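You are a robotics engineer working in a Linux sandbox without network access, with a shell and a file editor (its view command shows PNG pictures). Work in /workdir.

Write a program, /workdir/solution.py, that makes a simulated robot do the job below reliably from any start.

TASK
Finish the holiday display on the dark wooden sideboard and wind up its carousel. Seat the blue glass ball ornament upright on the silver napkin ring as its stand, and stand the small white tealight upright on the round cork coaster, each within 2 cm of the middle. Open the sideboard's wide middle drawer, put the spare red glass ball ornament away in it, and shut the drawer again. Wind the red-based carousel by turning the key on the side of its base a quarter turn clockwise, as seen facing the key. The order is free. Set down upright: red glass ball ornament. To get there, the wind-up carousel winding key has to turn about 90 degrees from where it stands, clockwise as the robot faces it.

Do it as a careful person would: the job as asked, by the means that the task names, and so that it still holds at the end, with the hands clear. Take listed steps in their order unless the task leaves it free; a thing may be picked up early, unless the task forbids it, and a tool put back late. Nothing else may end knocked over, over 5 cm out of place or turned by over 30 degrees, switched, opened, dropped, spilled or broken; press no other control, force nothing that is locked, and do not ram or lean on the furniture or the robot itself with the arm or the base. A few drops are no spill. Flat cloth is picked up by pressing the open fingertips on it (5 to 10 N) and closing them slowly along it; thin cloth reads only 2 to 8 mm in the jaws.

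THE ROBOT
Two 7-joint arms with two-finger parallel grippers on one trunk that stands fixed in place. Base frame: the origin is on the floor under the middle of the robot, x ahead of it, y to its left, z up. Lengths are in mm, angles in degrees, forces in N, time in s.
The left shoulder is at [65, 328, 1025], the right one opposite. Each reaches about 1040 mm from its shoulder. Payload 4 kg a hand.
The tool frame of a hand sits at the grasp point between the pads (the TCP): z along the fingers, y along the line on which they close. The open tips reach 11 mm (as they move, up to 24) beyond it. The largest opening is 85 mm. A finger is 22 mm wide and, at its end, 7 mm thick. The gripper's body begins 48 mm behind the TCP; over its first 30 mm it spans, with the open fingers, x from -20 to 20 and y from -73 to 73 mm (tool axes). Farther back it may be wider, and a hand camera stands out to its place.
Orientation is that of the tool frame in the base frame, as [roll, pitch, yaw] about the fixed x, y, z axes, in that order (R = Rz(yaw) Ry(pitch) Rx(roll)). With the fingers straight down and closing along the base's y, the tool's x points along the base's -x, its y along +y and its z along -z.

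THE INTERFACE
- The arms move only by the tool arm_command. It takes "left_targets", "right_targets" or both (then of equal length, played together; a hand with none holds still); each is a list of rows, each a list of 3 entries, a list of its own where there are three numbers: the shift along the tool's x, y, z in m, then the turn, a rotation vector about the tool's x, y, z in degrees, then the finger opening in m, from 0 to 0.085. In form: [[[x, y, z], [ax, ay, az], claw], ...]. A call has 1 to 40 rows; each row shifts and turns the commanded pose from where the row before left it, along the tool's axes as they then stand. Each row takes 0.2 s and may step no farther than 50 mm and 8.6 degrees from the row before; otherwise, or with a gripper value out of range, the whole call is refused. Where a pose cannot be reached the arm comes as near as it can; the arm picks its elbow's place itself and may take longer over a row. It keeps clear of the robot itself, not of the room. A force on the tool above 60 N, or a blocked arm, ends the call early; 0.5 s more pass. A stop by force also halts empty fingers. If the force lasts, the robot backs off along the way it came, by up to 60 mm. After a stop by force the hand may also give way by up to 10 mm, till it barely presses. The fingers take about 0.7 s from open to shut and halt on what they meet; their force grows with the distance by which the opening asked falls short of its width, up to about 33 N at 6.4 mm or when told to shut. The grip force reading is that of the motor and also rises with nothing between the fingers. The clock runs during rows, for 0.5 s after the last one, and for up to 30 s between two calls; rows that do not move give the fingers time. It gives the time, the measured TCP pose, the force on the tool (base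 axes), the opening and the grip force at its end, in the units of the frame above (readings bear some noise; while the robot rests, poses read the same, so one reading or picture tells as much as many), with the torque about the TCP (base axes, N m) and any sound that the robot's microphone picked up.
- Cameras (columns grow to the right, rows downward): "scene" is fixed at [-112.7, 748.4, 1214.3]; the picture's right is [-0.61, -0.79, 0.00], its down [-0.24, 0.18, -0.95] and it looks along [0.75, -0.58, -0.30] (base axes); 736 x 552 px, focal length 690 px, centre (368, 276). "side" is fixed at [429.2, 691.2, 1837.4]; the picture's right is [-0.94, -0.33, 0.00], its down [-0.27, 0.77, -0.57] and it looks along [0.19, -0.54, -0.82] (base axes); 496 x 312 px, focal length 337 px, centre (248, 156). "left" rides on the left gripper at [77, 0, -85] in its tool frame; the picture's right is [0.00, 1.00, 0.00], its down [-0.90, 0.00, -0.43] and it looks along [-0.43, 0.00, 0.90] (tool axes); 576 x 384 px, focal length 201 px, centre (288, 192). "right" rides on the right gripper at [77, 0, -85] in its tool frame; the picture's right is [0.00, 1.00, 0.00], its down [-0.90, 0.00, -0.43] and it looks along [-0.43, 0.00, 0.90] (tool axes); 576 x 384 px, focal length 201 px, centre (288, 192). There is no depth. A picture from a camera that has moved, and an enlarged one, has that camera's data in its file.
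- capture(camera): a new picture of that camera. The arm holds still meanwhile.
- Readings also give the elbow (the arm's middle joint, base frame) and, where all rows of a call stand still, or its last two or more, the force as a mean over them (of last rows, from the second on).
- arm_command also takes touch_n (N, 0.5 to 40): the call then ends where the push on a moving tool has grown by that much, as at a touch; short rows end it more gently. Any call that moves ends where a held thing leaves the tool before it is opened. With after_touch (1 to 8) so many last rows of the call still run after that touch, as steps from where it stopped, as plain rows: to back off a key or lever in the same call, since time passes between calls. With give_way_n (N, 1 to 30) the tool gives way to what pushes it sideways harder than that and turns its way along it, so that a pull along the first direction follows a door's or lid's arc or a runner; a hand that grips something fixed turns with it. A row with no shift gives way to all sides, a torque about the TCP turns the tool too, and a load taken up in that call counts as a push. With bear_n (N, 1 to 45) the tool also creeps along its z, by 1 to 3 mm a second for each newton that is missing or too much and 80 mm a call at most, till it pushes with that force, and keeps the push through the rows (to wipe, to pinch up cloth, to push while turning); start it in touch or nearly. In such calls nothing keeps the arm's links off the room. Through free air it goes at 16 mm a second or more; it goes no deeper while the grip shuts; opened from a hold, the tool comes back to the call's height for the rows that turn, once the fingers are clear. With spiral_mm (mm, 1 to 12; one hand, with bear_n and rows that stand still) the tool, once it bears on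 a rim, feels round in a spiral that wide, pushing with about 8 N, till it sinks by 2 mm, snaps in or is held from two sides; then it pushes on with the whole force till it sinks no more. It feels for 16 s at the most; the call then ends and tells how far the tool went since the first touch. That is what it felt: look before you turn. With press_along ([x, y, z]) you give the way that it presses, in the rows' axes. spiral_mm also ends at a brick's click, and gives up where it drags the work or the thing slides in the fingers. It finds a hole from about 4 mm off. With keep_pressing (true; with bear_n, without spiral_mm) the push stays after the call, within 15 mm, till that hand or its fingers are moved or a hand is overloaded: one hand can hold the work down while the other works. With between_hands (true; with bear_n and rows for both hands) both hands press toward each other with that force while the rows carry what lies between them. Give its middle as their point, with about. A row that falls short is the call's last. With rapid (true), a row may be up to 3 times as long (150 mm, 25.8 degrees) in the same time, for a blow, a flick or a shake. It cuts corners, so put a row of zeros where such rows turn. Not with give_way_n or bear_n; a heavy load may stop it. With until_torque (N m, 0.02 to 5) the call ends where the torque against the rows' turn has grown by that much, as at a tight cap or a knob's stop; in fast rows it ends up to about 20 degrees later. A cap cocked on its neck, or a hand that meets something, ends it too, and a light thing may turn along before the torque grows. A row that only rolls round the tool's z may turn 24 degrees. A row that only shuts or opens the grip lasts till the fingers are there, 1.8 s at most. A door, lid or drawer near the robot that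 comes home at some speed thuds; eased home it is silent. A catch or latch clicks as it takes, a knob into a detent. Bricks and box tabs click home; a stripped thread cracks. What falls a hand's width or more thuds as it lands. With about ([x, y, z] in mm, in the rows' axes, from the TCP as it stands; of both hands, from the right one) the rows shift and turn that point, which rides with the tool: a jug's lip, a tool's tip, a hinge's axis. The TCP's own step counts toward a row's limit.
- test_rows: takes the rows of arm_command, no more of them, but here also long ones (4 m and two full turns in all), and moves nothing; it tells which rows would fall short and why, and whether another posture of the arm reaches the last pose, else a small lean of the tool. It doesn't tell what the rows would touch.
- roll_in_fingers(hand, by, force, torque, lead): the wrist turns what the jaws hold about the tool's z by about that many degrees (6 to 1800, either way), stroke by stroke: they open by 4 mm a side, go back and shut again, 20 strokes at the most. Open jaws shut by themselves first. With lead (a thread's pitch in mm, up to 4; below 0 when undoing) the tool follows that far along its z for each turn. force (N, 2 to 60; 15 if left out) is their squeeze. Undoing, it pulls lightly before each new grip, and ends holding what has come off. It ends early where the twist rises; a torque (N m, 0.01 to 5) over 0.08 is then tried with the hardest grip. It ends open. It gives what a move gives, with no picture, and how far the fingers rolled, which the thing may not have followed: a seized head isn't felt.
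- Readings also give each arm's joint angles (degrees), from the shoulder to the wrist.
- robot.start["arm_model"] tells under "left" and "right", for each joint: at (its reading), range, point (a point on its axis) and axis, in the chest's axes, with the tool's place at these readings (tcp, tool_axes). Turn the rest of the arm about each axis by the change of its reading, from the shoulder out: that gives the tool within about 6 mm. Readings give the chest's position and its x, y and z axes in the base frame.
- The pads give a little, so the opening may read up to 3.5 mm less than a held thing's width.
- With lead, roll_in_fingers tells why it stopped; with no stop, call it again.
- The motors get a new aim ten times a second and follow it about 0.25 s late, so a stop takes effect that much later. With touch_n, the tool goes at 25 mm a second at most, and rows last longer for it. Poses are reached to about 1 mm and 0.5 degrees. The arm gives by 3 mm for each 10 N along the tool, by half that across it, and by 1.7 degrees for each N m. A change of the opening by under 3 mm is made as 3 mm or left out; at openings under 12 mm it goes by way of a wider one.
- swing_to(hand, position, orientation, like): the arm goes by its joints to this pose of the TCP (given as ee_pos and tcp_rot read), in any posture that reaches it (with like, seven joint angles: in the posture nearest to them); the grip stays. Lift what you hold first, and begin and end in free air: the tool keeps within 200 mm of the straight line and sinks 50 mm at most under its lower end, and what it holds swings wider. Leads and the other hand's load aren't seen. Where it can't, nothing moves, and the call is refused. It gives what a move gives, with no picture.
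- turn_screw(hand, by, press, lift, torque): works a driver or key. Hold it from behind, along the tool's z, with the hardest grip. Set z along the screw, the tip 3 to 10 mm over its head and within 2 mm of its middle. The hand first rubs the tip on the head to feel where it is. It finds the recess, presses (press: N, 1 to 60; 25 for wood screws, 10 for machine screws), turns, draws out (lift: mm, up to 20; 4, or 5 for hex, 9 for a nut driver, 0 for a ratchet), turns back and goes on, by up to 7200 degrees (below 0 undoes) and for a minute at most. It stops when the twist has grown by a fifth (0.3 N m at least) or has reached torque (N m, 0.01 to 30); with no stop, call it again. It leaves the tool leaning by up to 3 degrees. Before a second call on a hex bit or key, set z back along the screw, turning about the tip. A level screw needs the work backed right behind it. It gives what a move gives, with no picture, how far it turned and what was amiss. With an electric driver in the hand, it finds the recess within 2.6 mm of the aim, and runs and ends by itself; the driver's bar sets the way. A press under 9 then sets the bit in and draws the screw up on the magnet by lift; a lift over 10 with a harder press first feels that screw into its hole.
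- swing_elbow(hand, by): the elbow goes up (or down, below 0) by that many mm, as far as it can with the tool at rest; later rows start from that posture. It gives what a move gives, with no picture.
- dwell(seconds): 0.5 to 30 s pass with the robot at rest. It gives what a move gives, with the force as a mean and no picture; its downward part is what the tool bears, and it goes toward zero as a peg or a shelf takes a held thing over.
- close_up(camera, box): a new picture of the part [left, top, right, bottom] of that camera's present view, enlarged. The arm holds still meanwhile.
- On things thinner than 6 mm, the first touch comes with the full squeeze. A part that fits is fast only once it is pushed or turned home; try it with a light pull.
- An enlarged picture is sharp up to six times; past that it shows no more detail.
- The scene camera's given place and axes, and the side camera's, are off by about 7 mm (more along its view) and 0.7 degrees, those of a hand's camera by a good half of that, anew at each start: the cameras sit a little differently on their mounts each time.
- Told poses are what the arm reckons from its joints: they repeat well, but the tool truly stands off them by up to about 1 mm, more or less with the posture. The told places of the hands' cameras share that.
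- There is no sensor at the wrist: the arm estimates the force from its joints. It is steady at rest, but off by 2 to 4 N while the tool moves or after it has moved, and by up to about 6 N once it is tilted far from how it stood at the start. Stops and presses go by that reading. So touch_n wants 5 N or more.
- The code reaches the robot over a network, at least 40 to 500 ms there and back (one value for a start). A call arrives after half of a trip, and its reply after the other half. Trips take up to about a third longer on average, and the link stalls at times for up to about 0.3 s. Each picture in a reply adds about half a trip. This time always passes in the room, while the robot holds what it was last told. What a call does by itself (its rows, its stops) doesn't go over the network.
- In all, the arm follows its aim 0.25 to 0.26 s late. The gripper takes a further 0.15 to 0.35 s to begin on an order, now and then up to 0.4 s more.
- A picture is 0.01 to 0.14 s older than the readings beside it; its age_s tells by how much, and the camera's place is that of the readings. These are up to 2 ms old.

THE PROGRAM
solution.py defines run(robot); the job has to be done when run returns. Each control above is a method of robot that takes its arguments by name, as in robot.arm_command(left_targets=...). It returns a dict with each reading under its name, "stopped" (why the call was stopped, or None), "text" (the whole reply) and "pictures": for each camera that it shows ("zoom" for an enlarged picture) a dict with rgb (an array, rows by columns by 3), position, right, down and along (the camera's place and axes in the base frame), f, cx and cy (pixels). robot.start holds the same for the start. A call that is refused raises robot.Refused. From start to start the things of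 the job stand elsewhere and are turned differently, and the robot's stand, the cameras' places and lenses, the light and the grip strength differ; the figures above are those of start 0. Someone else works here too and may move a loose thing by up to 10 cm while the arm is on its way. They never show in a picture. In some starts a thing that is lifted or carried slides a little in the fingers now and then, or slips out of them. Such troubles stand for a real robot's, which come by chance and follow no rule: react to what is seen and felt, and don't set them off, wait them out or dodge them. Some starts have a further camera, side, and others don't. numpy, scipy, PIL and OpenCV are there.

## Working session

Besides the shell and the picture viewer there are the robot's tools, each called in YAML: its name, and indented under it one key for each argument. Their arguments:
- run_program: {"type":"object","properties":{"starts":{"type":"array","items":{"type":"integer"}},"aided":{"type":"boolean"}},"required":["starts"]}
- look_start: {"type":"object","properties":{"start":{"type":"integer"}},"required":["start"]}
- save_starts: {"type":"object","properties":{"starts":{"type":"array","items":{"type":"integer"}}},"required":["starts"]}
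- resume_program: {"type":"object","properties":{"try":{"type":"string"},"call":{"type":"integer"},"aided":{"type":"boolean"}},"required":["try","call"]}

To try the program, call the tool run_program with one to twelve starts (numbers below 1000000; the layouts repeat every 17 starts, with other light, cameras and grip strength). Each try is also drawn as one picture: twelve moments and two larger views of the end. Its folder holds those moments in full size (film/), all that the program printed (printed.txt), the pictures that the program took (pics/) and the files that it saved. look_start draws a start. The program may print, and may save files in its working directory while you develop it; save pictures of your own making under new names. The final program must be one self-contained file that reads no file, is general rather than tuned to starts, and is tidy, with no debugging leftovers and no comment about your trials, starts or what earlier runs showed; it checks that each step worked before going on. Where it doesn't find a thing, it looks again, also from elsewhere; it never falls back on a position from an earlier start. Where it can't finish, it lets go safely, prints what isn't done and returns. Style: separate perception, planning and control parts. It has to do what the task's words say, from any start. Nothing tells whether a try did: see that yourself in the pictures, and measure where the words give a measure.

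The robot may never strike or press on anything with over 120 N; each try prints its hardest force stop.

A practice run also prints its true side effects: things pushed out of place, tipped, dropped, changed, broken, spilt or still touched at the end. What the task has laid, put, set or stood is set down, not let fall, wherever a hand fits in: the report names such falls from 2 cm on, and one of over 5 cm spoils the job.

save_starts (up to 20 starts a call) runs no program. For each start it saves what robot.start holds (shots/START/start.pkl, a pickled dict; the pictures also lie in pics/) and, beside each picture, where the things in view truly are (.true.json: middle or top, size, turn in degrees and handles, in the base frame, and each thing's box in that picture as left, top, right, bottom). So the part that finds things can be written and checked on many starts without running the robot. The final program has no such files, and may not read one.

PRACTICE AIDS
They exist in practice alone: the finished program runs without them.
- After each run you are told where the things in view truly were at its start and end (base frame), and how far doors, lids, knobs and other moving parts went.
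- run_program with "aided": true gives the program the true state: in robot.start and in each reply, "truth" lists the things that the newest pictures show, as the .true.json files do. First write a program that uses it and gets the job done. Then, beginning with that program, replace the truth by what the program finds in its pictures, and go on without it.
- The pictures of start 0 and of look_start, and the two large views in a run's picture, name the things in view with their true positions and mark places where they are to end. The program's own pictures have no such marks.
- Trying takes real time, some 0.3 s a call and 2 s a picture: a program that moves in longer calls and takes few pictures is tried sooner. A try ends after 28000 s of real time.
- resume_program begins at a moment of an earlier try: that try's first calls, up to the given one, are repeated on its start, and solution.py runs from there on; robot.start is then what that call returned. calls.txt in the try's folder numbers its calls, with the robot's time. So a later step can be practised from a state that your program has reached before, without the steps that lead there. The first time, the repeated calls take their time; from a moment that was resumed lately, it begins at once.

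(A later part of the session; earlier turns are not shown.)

View /workdir/tmp/a.png

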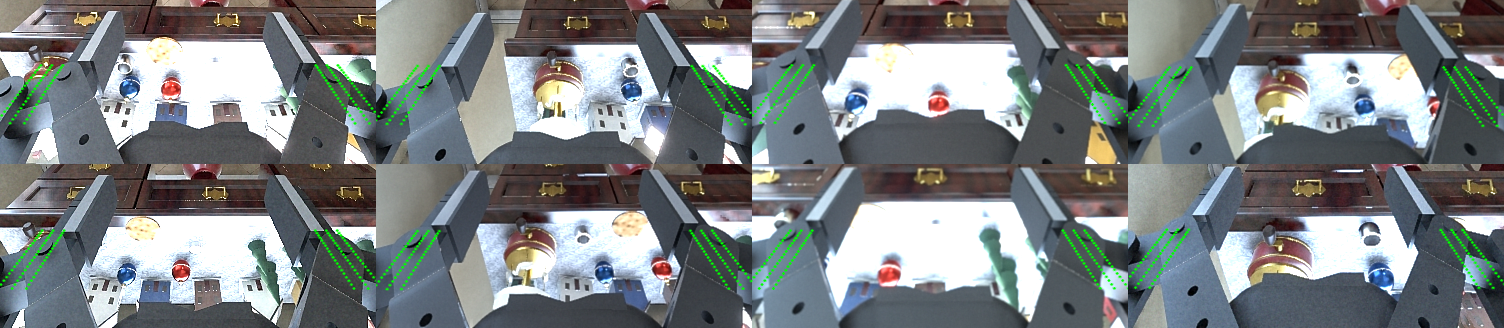

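```bash
cd /workdir && wc -l src/*.py && cat src/00_head.py src/10_view.py src/12_fit.py
```

```text
  225 src/00_head.py
  144 src/10_view.py
   94 src/12_fit.py
   99 src/14_things.py
   99 src/16_parts.py
  172 src/20_model.py
  327 src/24_plan.py
  117 src/30_control.py
  410 src/40_job.py
 1687 total
"""Finish the holiday display on the sideboard and wind up its carousel.

The parts below are: shapes and sizes, the scene's state, perception, planning, control and the job.
Lengths are in mm, angles in degrees, and places in the base frame unless they are said to be
local. The local frame is the sideboard's: its origin is on the floor under the middle of the
top's front edge, x goes into the sideboard, y to the left and z up.
"""
import contextlib
import functools
import itertools
from dataclasses import dataclass, field, replace

import cv2
import numpy as np
from scipy import ndimage, optimize
from scipy.spatial import KDTree
from scipy.spatial.distance import cdist
from scipy.spatial.transform import Rotation

# ======================================================================================
# Shapes and sizes
# ======================================================================================

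UP = np.array([0.0, 0.0, 1.0])

TOP = 860.0                          # height of the sideboard's top
HALF_LENGTH, FREE_DEPTH = 650.0, 395.0
FRONT = 15.0                         # the drawer fronts stand this far behind the top's edge
PLATES = np.array([[21.5, y, z] for y, z in
                   [(0, 763), (436, 763), (-436, 763), (436, 601), (-436, 601)]])
PLATE_HALF = ((0, 27.6), (14.5, 13.6), (32, 17.6), (43.1, -0.8), (32, -17.1), (14.5, -13.6), (0, -26.6))
PULL = np.array([0.0, 0.0, 754.0])   # middle of the bar of the shut drawer's pull
DRAWER_FACE = np.array([(FRONT, -248, 670), (FRONT + 19, 248, 829)])
DRAWER_FLOOR, DRAWER_RIM, DRAWER_WALL = 723.0, 801.0, 12.0
DRAWER_FRONT, DRAWER_HALF_WIDTH = 46.0, 205.0        # bounds of the room inside it

CAROUSEL_RADIUS, CAROUSEL_HEIGHT = 72.0, 225.0
TRIMS = ((70.5, 45.5), (71.5, 10.0))     # radius and height of the gold rings round its base
KEY_LEVEL, KEY_ARM = 32.0, 16.0
HUB = ((70.0, 8.6), (80.0, 8.6))         # profiles: distance from the carousel's axis, radius
KNOB = ((86.0, 6.5), (100.3, 11.9), (120.4, 12.7), (127.6, 8.0))
CRANK = ((11, 5), (-5.5, 5), (-5.5, -5), (7, -5))        # the part of its face that the knob leaves bare
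CAP_DISTANCE, BAND_RADIUS = 33.0, 30.0   # from the middle of an ornament to its brass cap and white band


@dataclass(frozen=True)
class Kind:
    """A loose thing. Its place is that of the middle of its rims, `level` above its foot."""
    name: str
    radius: float
    height: float
    level: float
    rims: tuple
    colour: str
    ball: bool = False


RED = Kind("red ornament", 30.0, 68.0, 29.5, (29.0,), "red", ball=True)
BLUE = Kind("blue ornament", 30.0, 68.0, 29.5, (29.0,), "blue", ball=True)
TEALIGHT = Kind("tealight", 19.0, 17.0, 15.0, (18.8,), "white")
RING = Kind("napkin ring", 24.0, 28.0, 28.0, (18.5, 22.3), "grey")
COASTER = Kind("coaster", 50.0, 6.0, 6.0, (49.6,), "cork")
KINDS = (RED, BLUE, COASTER, RING, TEALIGHT)
RESTING_TILTS = np.array([0, 37, 73, 111, 135])      # an ornament lies still at these
SEAT = {RING: 22.0, COASTER: 6.0}        # height of a thing's foot on each stand
OFF_MIDDLE, OFF_UPRIGHT = 10.0, 12.0     # the most by which a thing may end beside its place, and tilted


class Failed(Exception):
    """A step did not work out; the message says what was seen or felt."""


class Refused(Failed):
    """The robot would not take a call."""


def unit(v):
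    v = np.asarray(v, float)
    return v / np.linalg.norm(v, axis=-1, keepdims=True)


def turn(axis, degrees):
    return cv2.Rodrigues(np.asarray(axis, float) * np.radians(degrees))[0]


def heading(yaw):
    return turn(UP, yaw)[:, 0]


def angle_between(a, b):
    return np.degrees(np.arccos(np.clip(np.sum(unit(a) * unit(b), axis=-1), -1, 1)))


def flat_distance(a, b):
    return np.linalg.norm((np.asarray(a) - np.asarray(b))[..., :2], axis=-1)


def at_height(point, z):
    return np.array([point[0], point[1], z], float)


def span(reach, step):
    n = int(round(reach / step))
    return np.arange(-n, n + 1) * step


def lattice(*axes):
    return np.stack(np.meshgrid(*axes, indexing="ij"), axis=-1).astype(float)


# ======================================================================================
# Frames and the state of the scene
# ======================================================================================

@dataclass
class Sideboard:
    """The local frame."""
    origin: np.ndarray
    yaw: float

    @property
    def axes(self):
        return turn(UP, self.yaw)

    def base(self, local):
        return np.asarray(local, float) @ self.axes.T + self.origin

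    def local(self, base):
        return (np.asarray(base, float) - self.origin) @ self.axes


@dataclass
class Key:
    """The carousel's key, a small crank. One faces it along `yaw`; its arm stands at `angle`,
    clockwise from three o'clock."""
    carousel: np.ndarray
    yaw: float
    angle: float

    def point(self, out, right=0.0, up=0.0):
        return self.carousel + turn(UP, self.yaw) @ [-out, -right, KEY_LEVEL + up]

    def on_arm(self, out, along, across=0.0):
        return self.point(out, *(turn(UP, -self.angle) @ [along, across, 0])[:2])


@dataclass
class Scene:
    """What has been seen so far."""
    board: Sideboard
    places: dict = field(default_factory=dict)
    axes: dict = field(default_factory=dict)
    carousel: np.ndarray = None
    clutter: np.ndarray = None
    opening: float = 0.0

    def room_at(self, points, but=None):
        """Flat distance from each of some points to the nearest thing that has been recognised."""
        known = [(place, kind.radius) for kind, place in self.places.items() if kind is not but]
        if self.carousel is not None:
            known += [(self.carousel, CAROUSEL_RADIUS), (Key(self.carousel, self.board.yaw, 0).point(100), 40)]
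        return functools.reduce(np.minimum, (flat_distance(points, place) - radius for place, radius in known),
                                np.full(len(points), np.inf))

    def sort_out_clutter(self):
        if self.clutter is not None:
            self.clutter = self.clutter[self.room_at(self.clutter) > 14]

    def seat(self, kind, stand):
        """The place of a thing that sits in the middle of a stand."""
        return at_height(self.places[stand], TOP + SEAT[stand] + kind.level)

    def ground(self, point):
        """Height of the top or of the drawer's floor, whichever is under a point."""
        return TOP if self.board.local(point)[0] > 0 and point[2] >= TOP else DRAWER_FLOOR

    def resting_place(self, kind, point):
        """The place of a thing that has come to rest over a point."""
        def over(stand, reach):
            return kind not in SEAT and stand in self.places and flat_distance(point, self.places[stand]) < reach

        if kind.ball and over(RING, kind.radius + 5):
            return self.seat(kind, RING)
        return at_height(point, self.ground(point) + over(COASTER, COASTER.radius) * SEAT[COASTER] + kind.level)

    def tilt(self, kind):
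        return angle_between(self.axes[kind], UP)

    def stands_at(self, kind, place):
        return np.linalg.norm(self.places[kind] - place) < OFF_MIDDLE and self.tilt(kind) < OFF_UPRIGHT


@dataclass
class Pose:
    """Place p and axes R (as columns) of a hand's tool frame."""
    p: np.ndarray
    R: np.ndarray

    def apply(self, points):
        return np.asarray(points, float) @ self.R.T + self.p

    def inverse(self, points):
        return (np.asarray(points, float) - self.p) @ self.R

    def shifted(self, by):
        return Pose(self.p + by, self.R)

    def backed(self, by):
        return self.shifted(-by * self.R[:, 2])

    def at_height(self, z):
        return Pose(at_height(self.p, z), self.R)

    def rotation_to(self, other):
        return Rotation.from_matrix(self.R.T @ other.R).as_rotvec(degrees=True)

    def steps_to(self, other, shift, angle):
        """Evenly spaced poses on the straight way to another, that one included."""
        rotation = self.rotation_to(other)
        count = int(np.ceil(max(np.linalg.norm(other.p - self.p) / shift,
                                np.linalg.norm(rotation) / angle, 1e-9)))
        return [Pose(self.p + share * (other.p - self.p), self.R @ turn(rotation, share))
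                for share in np.arange(1, count + 1) / count]


# ======================================================================================
# Perception
# ======================================================================================

# ---- pictures

class View:
    """A picture together with the camera that took it."""

    def __init__(self, picture, gains=1.0):
        rgb = np.asarray(picture["rgb"], np.float32)
        self.rgb = np.clip(rgb * gains ** ramp(rgb.min(axis=2, keepdims=True), 255, 225), 0, 255).astype(np.uint8)
        self.position = np.array(picture["position"], float)
        self.axes = np.column_stack([unit(picture[k]) for k in ("right", "down", "along")])
        self.f = float(picture["f"])
        self.centre = np.array([picture["cx"], picture["cy"]], float)
        self.hidden = np.zeros(self.rgb.shape[:2], np.float32)
        self._edges = {}

    def project(self, points):
        d = (np.asarray(points, float) - self.position) @ self.axes
        return self.centre + self.f * d[..., :2] / np.maximum(d[..., 2:], 1e-3)

    def rays(self, pixels):
        d = (np.asarray(pixels, float) - self.centre) / self.f
        return unit(d @ self.axes[:, :2].T + self.axes[:, 2])

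    def read(self, image, points):
        return sample(image, self.project(points))

    def hide_behind(self, spheres):
        for *centre, radius in spheres:
            if (centre - self.position) @ self.axes[:, 2] > radius + 15:
                middle = tuple(int(x) for x in self.project(centre))
                cv2.circle(self.hidden, middle, int(1.1 * radius * self.scale(centre)), 1, -1)

    def sees(self, points):
        return self.read(1 - self.hidden, points) > 0.99

    def scale(self, point):
        """Pixels per mm at a point."""
        return self.f / max((point - self.position) @ self.axes[:, 2], 1.0)

    def edges(self, blur):
        """Edge strength from 0 to 1, as a vector at twice the angle of the edge."""
        blur = round(float(blur), 1)
        if blur not in self._edges:
            image = np.log(cv2.GaussianBlur(self.rgb.astype(np.float32), (0, 0), blur) + 25)
            dx, dy = (cv2.Sobel(image, cv2.CV_32F, k, 1 - k, scale=blur / 8) for k in (1, 0))
            xx, yy, xy = (dx * dx).mean(2), (dy * dy).mean(2), (dx * dy).mean(2)
            size = np.sqrt(xx + yy) + 1e-9
            weight = (1 - self.hidden) / (size * (size + 0.025))
            self._edges[blur] = np.dstack([yy - xx, -2 * xy]) * weight[..., None]
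        return self._edges[blur]

    def agreement(self, pixels, directions, blur):
        """How well the picture shows an edge of the given direction at each pixel place."""
        edge = sample(self.edges(blur), pixels)
        x, y = directions[..., 0], directions[..., 1]
        return (edge[..., 0] * (x * x - y * y) + edge[..., 1] * 2 * x * y) / (x * x + y * y + 1e-12)

    def trace(self, outline):
        """Pixel places and directions of an outline's short strokes."""
        ends = self.project(outline)
        return ends[..., 0, :], ends[..., 1, :] - ends[..., 0, :]

    def match(self, outline, blur):
        return self.agreement(*self.trace(outline), blur).mean(axis=-1)

    def colour(self, name):
        """How well each pixel fits a named colour, from 0 to 1."""
        hue, reach, (pale, rich), (dark, bright) = COLOURS[name]
        image = cv2.GaussianBlur(self.rgb.astype(np.float32) / 255, (0, 0), 0.7)
        h, s, v = cv2.split(cv2.cvtColor(image, cv2.COLOR_RGB2HSV))
        off = np.abs((h - hue + 180) % 360 - 180)
        return ramp(off, reach + 4, reach - 2) * ramp(s, pale, rich) * ramp(v, dark, bright)


# hue, its reach, and the ranges over which saturation and brightness come to count
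COLOURS = {
    "brass": (50, 12, (0.22, 0.40), (0.15, 0.30)),
    "gilt": (55, 22, (0.15, 0.30), (0.20, 0.35)),
    "wine": (345, 28, (0.20, 0.35), (0.10, 0.18)),
    "wood": (28, 16, (0.12, 0.25), (0.05, 0.10)),
    "red": (357, 14, (0.50, 0.65), (0.10, 0.20)),
    "blue": (213, 16, (0.55, 0.70), (0.08, 0.16)),
    "cork": (44, 22, (0.08, 0.17), (0.30, 0.45)),
    "white": (0, 190, (0.42, 0.32), (0.35, 0.50)),
    "glare": (0, 190, (0.25, 0.15), (0.70, 0.85)),
    "grey": (0, 190, (0.55, 0.42), (0.00, 0.01)),
}
HAND_TINT, ROOM_TINT = np.array([0.91, 1.0, 1.09]), np.array([0.94, 1.0, 1.02])


def white_balance(pixels, tint):
    """Gains that take out most of a camera's colour cast, from pixels of a known tint."""
    pixels = np.reshape(pixels, (-1, 3)) + 1.0
    return (tint / np.median(pixels / pixels[:, 1:2], axis=0)) ** 0.75


def room_view(picture):
    return View(picture, white_balance(picture["rgb"], ROOM_TINT))


def ramp(x, zero, one):
    return np.clip((x - zero) / (one - zero), 0, 1)


def sample(image, pixels):
    """Values of an image at any array of pixel places; zero outside of it."""
    flat = np.clip(pixels.reshape(-1, 2) - 0.5, -9, 9999).astype(np.float32)
    count = len(flat)
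    flat = np.pad(flat, ((0, -count % 1024), (0, 0))).reshape(-1, 1024, 2)
    values = cv2.remap(image, flat, None, cv2.INTER_LINEAR)
    return values.reshape((-1,) + image.shape[2:])[:count].reshape(pixels.shape[:-1] + image.shape[2:])


def find_sideboard(views):
    """Rough pose of the sideboard, from its five brass plates on dark wood, and its score."""
    cell, reach = 8.0, 2000.0
    floor = lattice(span(reach, cell), span(reach, cell), [0.0])[:, :, 0]
    brass = [cv2.GaussianBlur(cv2.dilate(v.colour("brass"), np.ones((5, 5))), (0, 0), v.f / 110)
             for v in views]
    levels = {z: sum(np.sqrt(v.read(b, floor + z * UP)) for v, b in zip(views, brass))
              for z in set(PLATES[:, 2])}

    def brass_at(origins, offset):
        cells = (origins + offset)[..., 1::-1] / cell + reach / cell + 0.5
        return sample(levels[round(offset[2])], cells)

    origins = lattice(np.arange(200, 1200, cell), span(1000, cell), [0.0]).reshape(-1, 3)
    best = (0.0, None)
    for yaw in span(80, 1.0):
        axes = turn(UP, yaw)
        score = 0
        for plate in PLATES @ axes.T:
            beside = [brass_at(origins, plate + side * axes[:, 1]) for side in (-110, 110)]
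            score = score + np.maximum(brass_at(origins, plate) - np.maximum(*beside), 0)
        k = np.argmax(score * (origins @ axes[:, 0] > 350))
        if score[k] > best[0]:
            best = (score[k], Sideboard(origins[k], yaw))
    return best[1], best[0] / len(PLATES)


# ---- outlines: arrays of short strokes, each a pair of points

def strokes(points, directions):
    return np.stack([points, points + 0.1 * unit(directions)], axis=-2)


def line(a, b, count):
    return strokes(a + (np.arange(count)[:, None] + 0.5) / count * (b - a), b - a)


def polyline(corners, spacing):
    return np.concatenate([line(a, b, max(2, int(np.linalg.norm(b - a) / spacing)))
                           for a, b in itertools.pairwise(np.asarray(corners, float))])


def circle(radius, normal=UP, count=36):
    normal = unit(normal)
    first = unit(np.cross(normal, UP if abs(normal[2]) < 0.1 else [0.0, 1.0, 0.0]))
    angles = np.linspace(0, 2 * np.pi, count, endpoint=False)[:, None]
    spokes = np.cos(angles) * first + np.sin(angles) * np.cross(normal, first)
    return strokes(radius * spokes, np.cross(normal, spokes))


def turned_outline(eye, origin, axis, profile):
    """The two sides of a turned part, as seen from a point."""
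    parts = []
    for (a, first), (b, second) in itertools.pairwise(profile):
        along = (eye - origin) @ axis
        aside = eye - origin - along * axis
        cosine = np.clip((first + (second - first) * (along - a) / (b - a)) / np.linalg.norm(aside), -1, 1)
        for sine in np.sqrt(1 - cosine ** 2) * np.array([1, -1]):
            spoke = cosine * unit(aside) + sine * np.cross(axis, unit(aside))
            parts.append(line(origin + a * axis + first * spoke, origin + b * axis + second * spoke, 8))
    return np.concatenate(parts)


def match_at(view, outline, places, step):
    """How well an outline matches at each of many places that lie a step apart."""
    flat = places.reshape(-1, 3)
    blur = np.clip(0.45 * step * view.scale(flat.mean(axis=0)), 1.0, 4.0)
    scores = [view.match(outline + part[:, None, None], blur)
              for part in np.array_split(flat, 1 + len(flat) // 2000)]
    return np.concatenate(scores).reshape(places.shape[:-1])


def snap(views, model, start, spread, reaches=(4.0, 2.5, 1.5)):
    """Fit the parameters of model(parameters) -> outline to the nearest edges in the pictures.

    Each parameter is expected within about `spread` of its start. Gives them and the match.
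    """
    start = np.asarray(start, float)
    found = start
    for reach in reaches:
        pulls = []
        for view in views:
            pixels, directions = view.trace(model(found))
            normals = unit(directions[:, ::-1] * [1, -1] + 1e-12)
            probes = pixels[:, None] + span(reach, 0.1)[:, None] * normals[:, None]
            fits = view.agreement(probes, directions[:, None], 1.1)
            nearest = probes[np.arange(len(probes)), fits.argmax(axis=1)]
            pulls.append((view, nearest, normals * ramp(fits.max(axis=1), 0.1, 0.6)[:, None]))

        def misfit(parameters):
            points = model(parameters)[:, 0]
            gaps = [np.sum((v.project(points) - aim) * normal, axis=1) for v, aim, normal in pulls]
            return np.concatenate(gaps + [0.4 * (parameters - start) / spread])

        found = optimize.least_squares(misfit, found, loss="soft_l1", f_scale=0.5, max_nfev=15).x
    return found, float(np.mean([view.match(model(found), 1.1) for view in views]))


def pad_outline(gap):
    """Edges of the two open finger pads that a hand's own camera sees, in the tool frame."""
    inner, face, outer = gap / 2 + np.array([0.0, 1.3, 6.5])
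    root, nose, tip = -26.3, 8.1, 11.25
    edges = [[(11, face, root), (11, face, tip - 4)], [(11, outer, root), (11, outer, tip - 4)],
             [(11, face, root), (11, outer, root)], [(11, inner, nose), (11, outer, nose)],
             [(-11, inner, root), (-11, inner, tip - 4)], [(-7, inner, tip), (7, inner, tip)]]
    return np.concatenate([polyline(np.array(edge) * [1, side, 1], 1.0)
                           for edge in edges for side in (1, -1)])


def find_mount_error(view, pose, gap):
    """Shift and turn (tool axes) of a hand's camera from its told place, and the match."""
    pads, eye = pad_outline(gap), pose.inverse(view.position)
    sparse = pose.apply(pads[::4])
    shifts = lattice(*[span(13, 1.0)] * 3).reshape(-1, 3)
    scores = [view.match(sparse - (part @ pose.R.T)[:, None, None], 2.0)
              for part in np.array_split(shifts, 10)]
    rough = shifts[np.argmax(np.concatenate(scores))]
    return snap([view], lambda e: pose.apply((pads - eye - e[:3]) @ turn(e[3:], 1) + eye),
                np.r_[rough, 0, 0, 0], np.r_[5, 5, 5, 0.1, 0.1, 0.1], reaches=(3.0, 2.0, 1.5))
```

```bash
cd /workdir && cat src/14_things.py src/16_parts.py
```

```text
# ---- the loose things

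SEARCH_STEP = 2.0


@dataclass
class Sighting:
    place: np.ndarray
    score: float


def rim_outline(kind, toward_eye, count):
    if kind.ball:
        radius = kind.rims[0]
        return circle(radius / np.sqrt(1 - radius ** 2 / (toward_eye @ toward_eye)), toward_eye, count)
    return np.concatenate([circle(radius, UP, count) for radius in kind.rims])


def looks_like(view, kind, places):
    """How well the colour and shade around each place fit a thing, from 0 to 1."""
    def around(image, shares):
        spots = np.concatenate([circle(share * kind.radius, UP, 10)[:, 0] for share in shares])
        return view.read(image, places[..., None, :] + spots)

    colour = view.colour(kind.colour)
    fit = ramp(around(colour, (0.4, 0.7)).mean(axis=-1), 0.25, 0.65)
    if kind in (RING, TEALIGHT):
        grey = view.rgb.mean(axis=2, dtype=np.float32) + 10
        inside = around(grey, (0.25, 0.55))
        outside = around(grey, (1.3, 1.7))
        if kind is TEALIGHT:
            ratio = np.quantile(inside, 0.2, axis=-1) / (np.quantile(outside, 0.2, axis=-1) + 1)
            return fit * ramp(ratio, 0.95, 1.15)
        ratio = np.quantile(inside, 0.3, axis=-1) / (around(grey, (0.85, 1.5)).max(axis=-1) + 1)
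        return fit * ramp(ratio, 0.8, 0.6)
    return fit if kind.ball else fit * ramp(around(colour, (1.5, 1.7)).mean(axis=-1), 1.3, 0.3)


def sight(view, kind, near, reach):
    """Exact place of a thing's rims within `reach` of a place, at that place's height."""
    step = max(0.6, reach / 10)
    places = near + lattice(span(reach, step), span(reach, step), [0]).reshape(-1, 3)
    scores = match_at(view, rim_outline(kind, view.position - near, 36), places, step)
    rough = places[scores.argmax()]
    outline = rim_outline(kind, view.position - rough, 72)
    found, match = snap([view], lambda xy_size: xy_size[2] * outline + at_height(xy_size, near[2]),
                        [*rough[:2], 1.0], np.array([3.0, 3.0, 0.01]))
    place = at_height(found, near[2])
    return Sighting(place, match / max(view.sees(outline[:, 0] + place).mean(), 0.4))


def search(view, kind, places, step=SEARCH_STEP):
    """The likeliest sightings of a thing among a grid of places."""
    likely = looks_like(view, kind, places[::2, ::2]) * view.sees(places[::2, ::2])
    scores = np.kron(likely, np.ones((2, 2)))[:places.shape[0], :places.shape[1]]
    for band in np.array_split(np.arange(places.shape[1]), 12):
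        worth = (scores > 0) & np.isin(np.arange(places.shape[1]), band)
        if worth.any():
            outline = rim_outline(kind, view.position - places[worth].mean(axis=0), 24)
            scores[worth] *= match_at(view, outline, places[worth], step)
    peaks = (scores > 0.15) & (scores == ndimage.maximum_filter(scores, int(2 * kind.radius / step)))
    found = [sight(view, kind, place, 4.0) for place in places[peaks][np.argsort(-scores[peaks])[:3]]]
    return [Sighting(seen.place, seen.score * looks_like(view, kind, seen.place)) for seen in found]


def find_standing_points(first, second):
    """Points on whatever stands on the top, by matching two pictures taken a little apart."""
    def box(image):
        return cv2.blur(image, (7, 7))

    rows, columns = first.rgb.shape[:2]
    pixels = lattice(np.arange(rows) + 0.5, np.arange(columns) + 0.5)[..., ::-1]
    rays = first.rays(pixels)
    drop = (rays / np.minimum(rays[..., 2:], -0.05)).astype(np.float32)
    one, two = (cv2.GaussianBlur(np.log(v.rgb.mean(axis=2, dtype=np.float32) + 25), (0, 0), 0.7)
                for v in (first, second))
    variance = box(one * one) - box(one) ** 2
    levels = np.arange(TOP - 12, TOP + 200, 4.0)
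    likeness = []
    for z in levels:
        seen = second.read(two, first.position + drop * (z - first.position[2]))
        both = box(one * seen) - box(one) * box(seen)
        likeness.append(box(2 * both / (variance + box(seen * seen) - box(seen) ** 2 + 2e-4)))
    likeness = np.array(likeness)
    best, height = likeness.max(axis=0), levels[likeness.argmax(axis=0)]
    rival = np.where(np.abs(levels[:, None, None] - height) > 20, likeness, -1).max(axis=0)
    points = first.position + drop * (height - first.position[2])[..., None]
    sure = (best > 0.8) & (1 - best < 0.5 * (1 - rival)) & (height > TOP + 18)
    sure &= first.sees(points) & second.sees(points)
    return points[ndimage.binary_erosion(sure, np.ones((5, 5)))]


def find_clutter(board, first, second):
    """Columns of points for all that stands on the top."""
    points = find_standing_points(first, second)
    points = points[np.abs(board.local(points)[:, 0] - FREE_DEPTH / 2) < FREE_DEPTH / 2 - 10]
    tops = np.unique(np.round(points / 8), axis=0) * 8
    columns = (tops[:, None] - np.arange(0, 200, 8)[:, None] * UP).reshape(-1, 3)
    return np.unique(columns[columns[:, 2] >= TOP], axis=0)
def find_axis(view, centre):
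    """Direction from the middle of an ornament to its cap, by that cap and the white band round its waist."""
    def standing_out(image, size):
        near = cv2.GaussianBlur(image, (0, 0), size * view.scale(centre))
        return (near - cv2.GaussianBlur(near, (0, 0), 2 * size * view.scale(centre))) * (1 - view.hidden)

    toward_eye = unit(view.position - centre)
    axes = np.concatenate([circle(np.sin(off), toward_eye, 4 + int(180 * np.sin(off)))[:, 0] + np.cos(off) * toward_eye
                           for off in np.radians(np.arange(1, 180, 2))])
    axes = axes[angle_between(axes, UP) < RESTING_TILTS[-1] + 5]
    across = unit(np.cross(axes, toward_eye))[:, None]
    around = np.radians(span(72, 6))[:, None]
    waists = centre + BAND_RADIUS * (np.cos(around) * np.cross(across, axes[:, None]) + np.sin(around) * across)
    white = ramp(standing_out(view.rgb.min(axis=2).astype(np.float32) / 255, 0.7), -0.05, 0.2)
    disc = view.project(centre + circle(0.9 * BAND_RADIUS, toward_eye)[:, 0]).astype(np.int32)
    brass = np.maximum(view.colour("gilt"), view.colour("glare") * cv2.fillConvexPoly(0 * view.hidden, disc, 1))
    caps = centre + CAP_DISTANCE * axes
    capped = (view.read(standing_out(brass, 3.5), caps) - 0.03 * view.sees(caps)) * ramp(axes @ toward_eye, -0.4, 0)
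    return axes[np.argmax(view.read(white, waists).mean(axis=1) + 2 * capped)]


# ---- the drawer and the carousel

def find_pull(view, board, opening, reach):
    """Sighting of the middle of the pull's bar, by the plate behind it."""
    def local_grid(step):
        return lattice(span(reach, step) - opening, span(50, step), [0]).reshape(-1, 3) + PULL

    corners = np.array([(0, y, z) for y, z in PLATE_HALF]) + PLATES[0] - PULL
    plate = np.concatenate([polyline(corners * [1, side, 1], 2.0) for side in (1, -1)]) @ board.axes.T
    inside = 0.7 * plate[::6, 0] + 0.3 * plate[:, 0].mean(axis=0)
    places = board.base(local_grid(1.5))
    brassy = ramp(view.read(view.colour("gilt"), places[:, None] + inside).mean(axis=1), -0.3, 0.4)
    best = np.argmax(brassy * match_at(view, plate[::2], places, 1.5))
    place, score = snap([view], lambda p: plate + p, places[best], np.array([3.0, 3.0, 0.1]))
    return Sighting(place, score * brassy[best])


def find_bare_floor(view, board, opening):
    """Spots on the open drawer's floor that have room for an ornament."""
    back = np.arange(-60, DRAWER_FRONT + 42 - opening, -10)
    spots = board.base(lattice(back, span(DRAWER_HALF_WIDTH - 45, 10), [DRAWER_FLOOR]).reshape(-1, 3))
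    around = np.concatenate([circle(radius, UP, 16)[:, 0] for radius in (8, 20, 34)])
    bare = view.read(view.colour("wood") * (1 - view.hidden), spots[:, None] + around)
    return spots[(bare > 0.3).mean(axis=1) > 0.97]


def trim_outline(toward_eye):
    rings = np.concatenate([circle(radius, UP, 90) + z * UP for radius, z in TRIMS])
    return rings[unit(rings[:, 0] * [1, 1, 0]) @ unit(toward_eye * [1, 1, 0]) > 0.5]


def sight_carousel(view, places, step):
    """The likeliest of some places for the carousel, by its red base with two gold rings."""
    toward_eye = unit((view.position - places) * [1, 1, 0])
    wall = np.stack([places + 70 * toward_eye @ turn(UP, angle) + z * UP
                     for angle in span(60, 15) for z in (18, 27, 36)], axis=1)
    colour = ramp(view.read(view.colour("wine"), wall).mean(axis=1), 0.25, 0.6)
    if not colour.any():
        return Sighting(places[0], 0.0)
    places, colour = places[colour > 0], colour[colour > 0]
    trims = trim_outline(view.position - np.average(places, axis=0, weights=colour ** 2))
    scores = colour * match_at(view, trims, places, step)
    return Sighting(places[scores.argmax()], scores.max())


def hub_outline(key, eye):
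    out = -heading(key.yaw)
    rims = np.concatenate([circle(radius, out, 40) + distance * out for distance, radius in HUB])
    return np.concatenate([turned_outline(eye, key.point(0), out, HUB), rims[rims[:, 0, 2] > 2] + key.point(0)])


def crank_outline(key, eye):
    out = -heading(key.yaw)
    return np.concatenate([turned_outline(eye, key.on_arm(0, KEY_ARM), out, KNOB),
                           circle(KNOB[-1][1], out, 16) + key.on_arm(KNOB[-1][0], KEY_ARM),
                           polyline([key.on_arm(KNOB[0][0], *corner) for corner in CRANK], 1.2)])


def fit_key(view, near, reach, angles):
    """The key that fits a picture best, within reach of a guess and at about one of some angles."""
    def model(parameters):
        key = Key(at_height(parameters, TOP), near.yaw, parameters[2])
        hub_sides = turned_outline(view.position, key.point(0), -heading(key.yaw), HUB)
        return np.concatenate([hub_sides, crank_outline(key, view.position)])

    shifts = lattice(span(reach, 1.0), span(reach, 1.0), [0]).reshape(-1, 3)
    hub_top = np.array([near.point(out, right, 7) for out in (73, 77) for right in (-5, 0, 5)])
    brassy = ramp(view.read(view.colour("gilt"), hub_top + shifts[:, None]).mean(axis=1), -0.2, 0.4)
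    hubs = brassy * match_at(view, hub_outline(near, view.position), shifts, 1.0)
    likely = np.argsort(-hubs)[:60]
    cranks = np.array([match_at(view, crank_outline(Key(near.carousel, near.yaw, angle), view.position),
                               shifts[likely], 1.0) for angle in angles])
    turned, shifted = np.unravel_index(np.argmax(cranks + hubs[likely]), cranks.shape)
    start = [*(near.carousel + shifts[likely[shifted]])[:2], angles[turned]]
    found, match = snap([view], model, start, np.array([2.0, 2.0, 10.0]))
    return Key(at_height(found, TOP), near.yaw, found[2]), match
```

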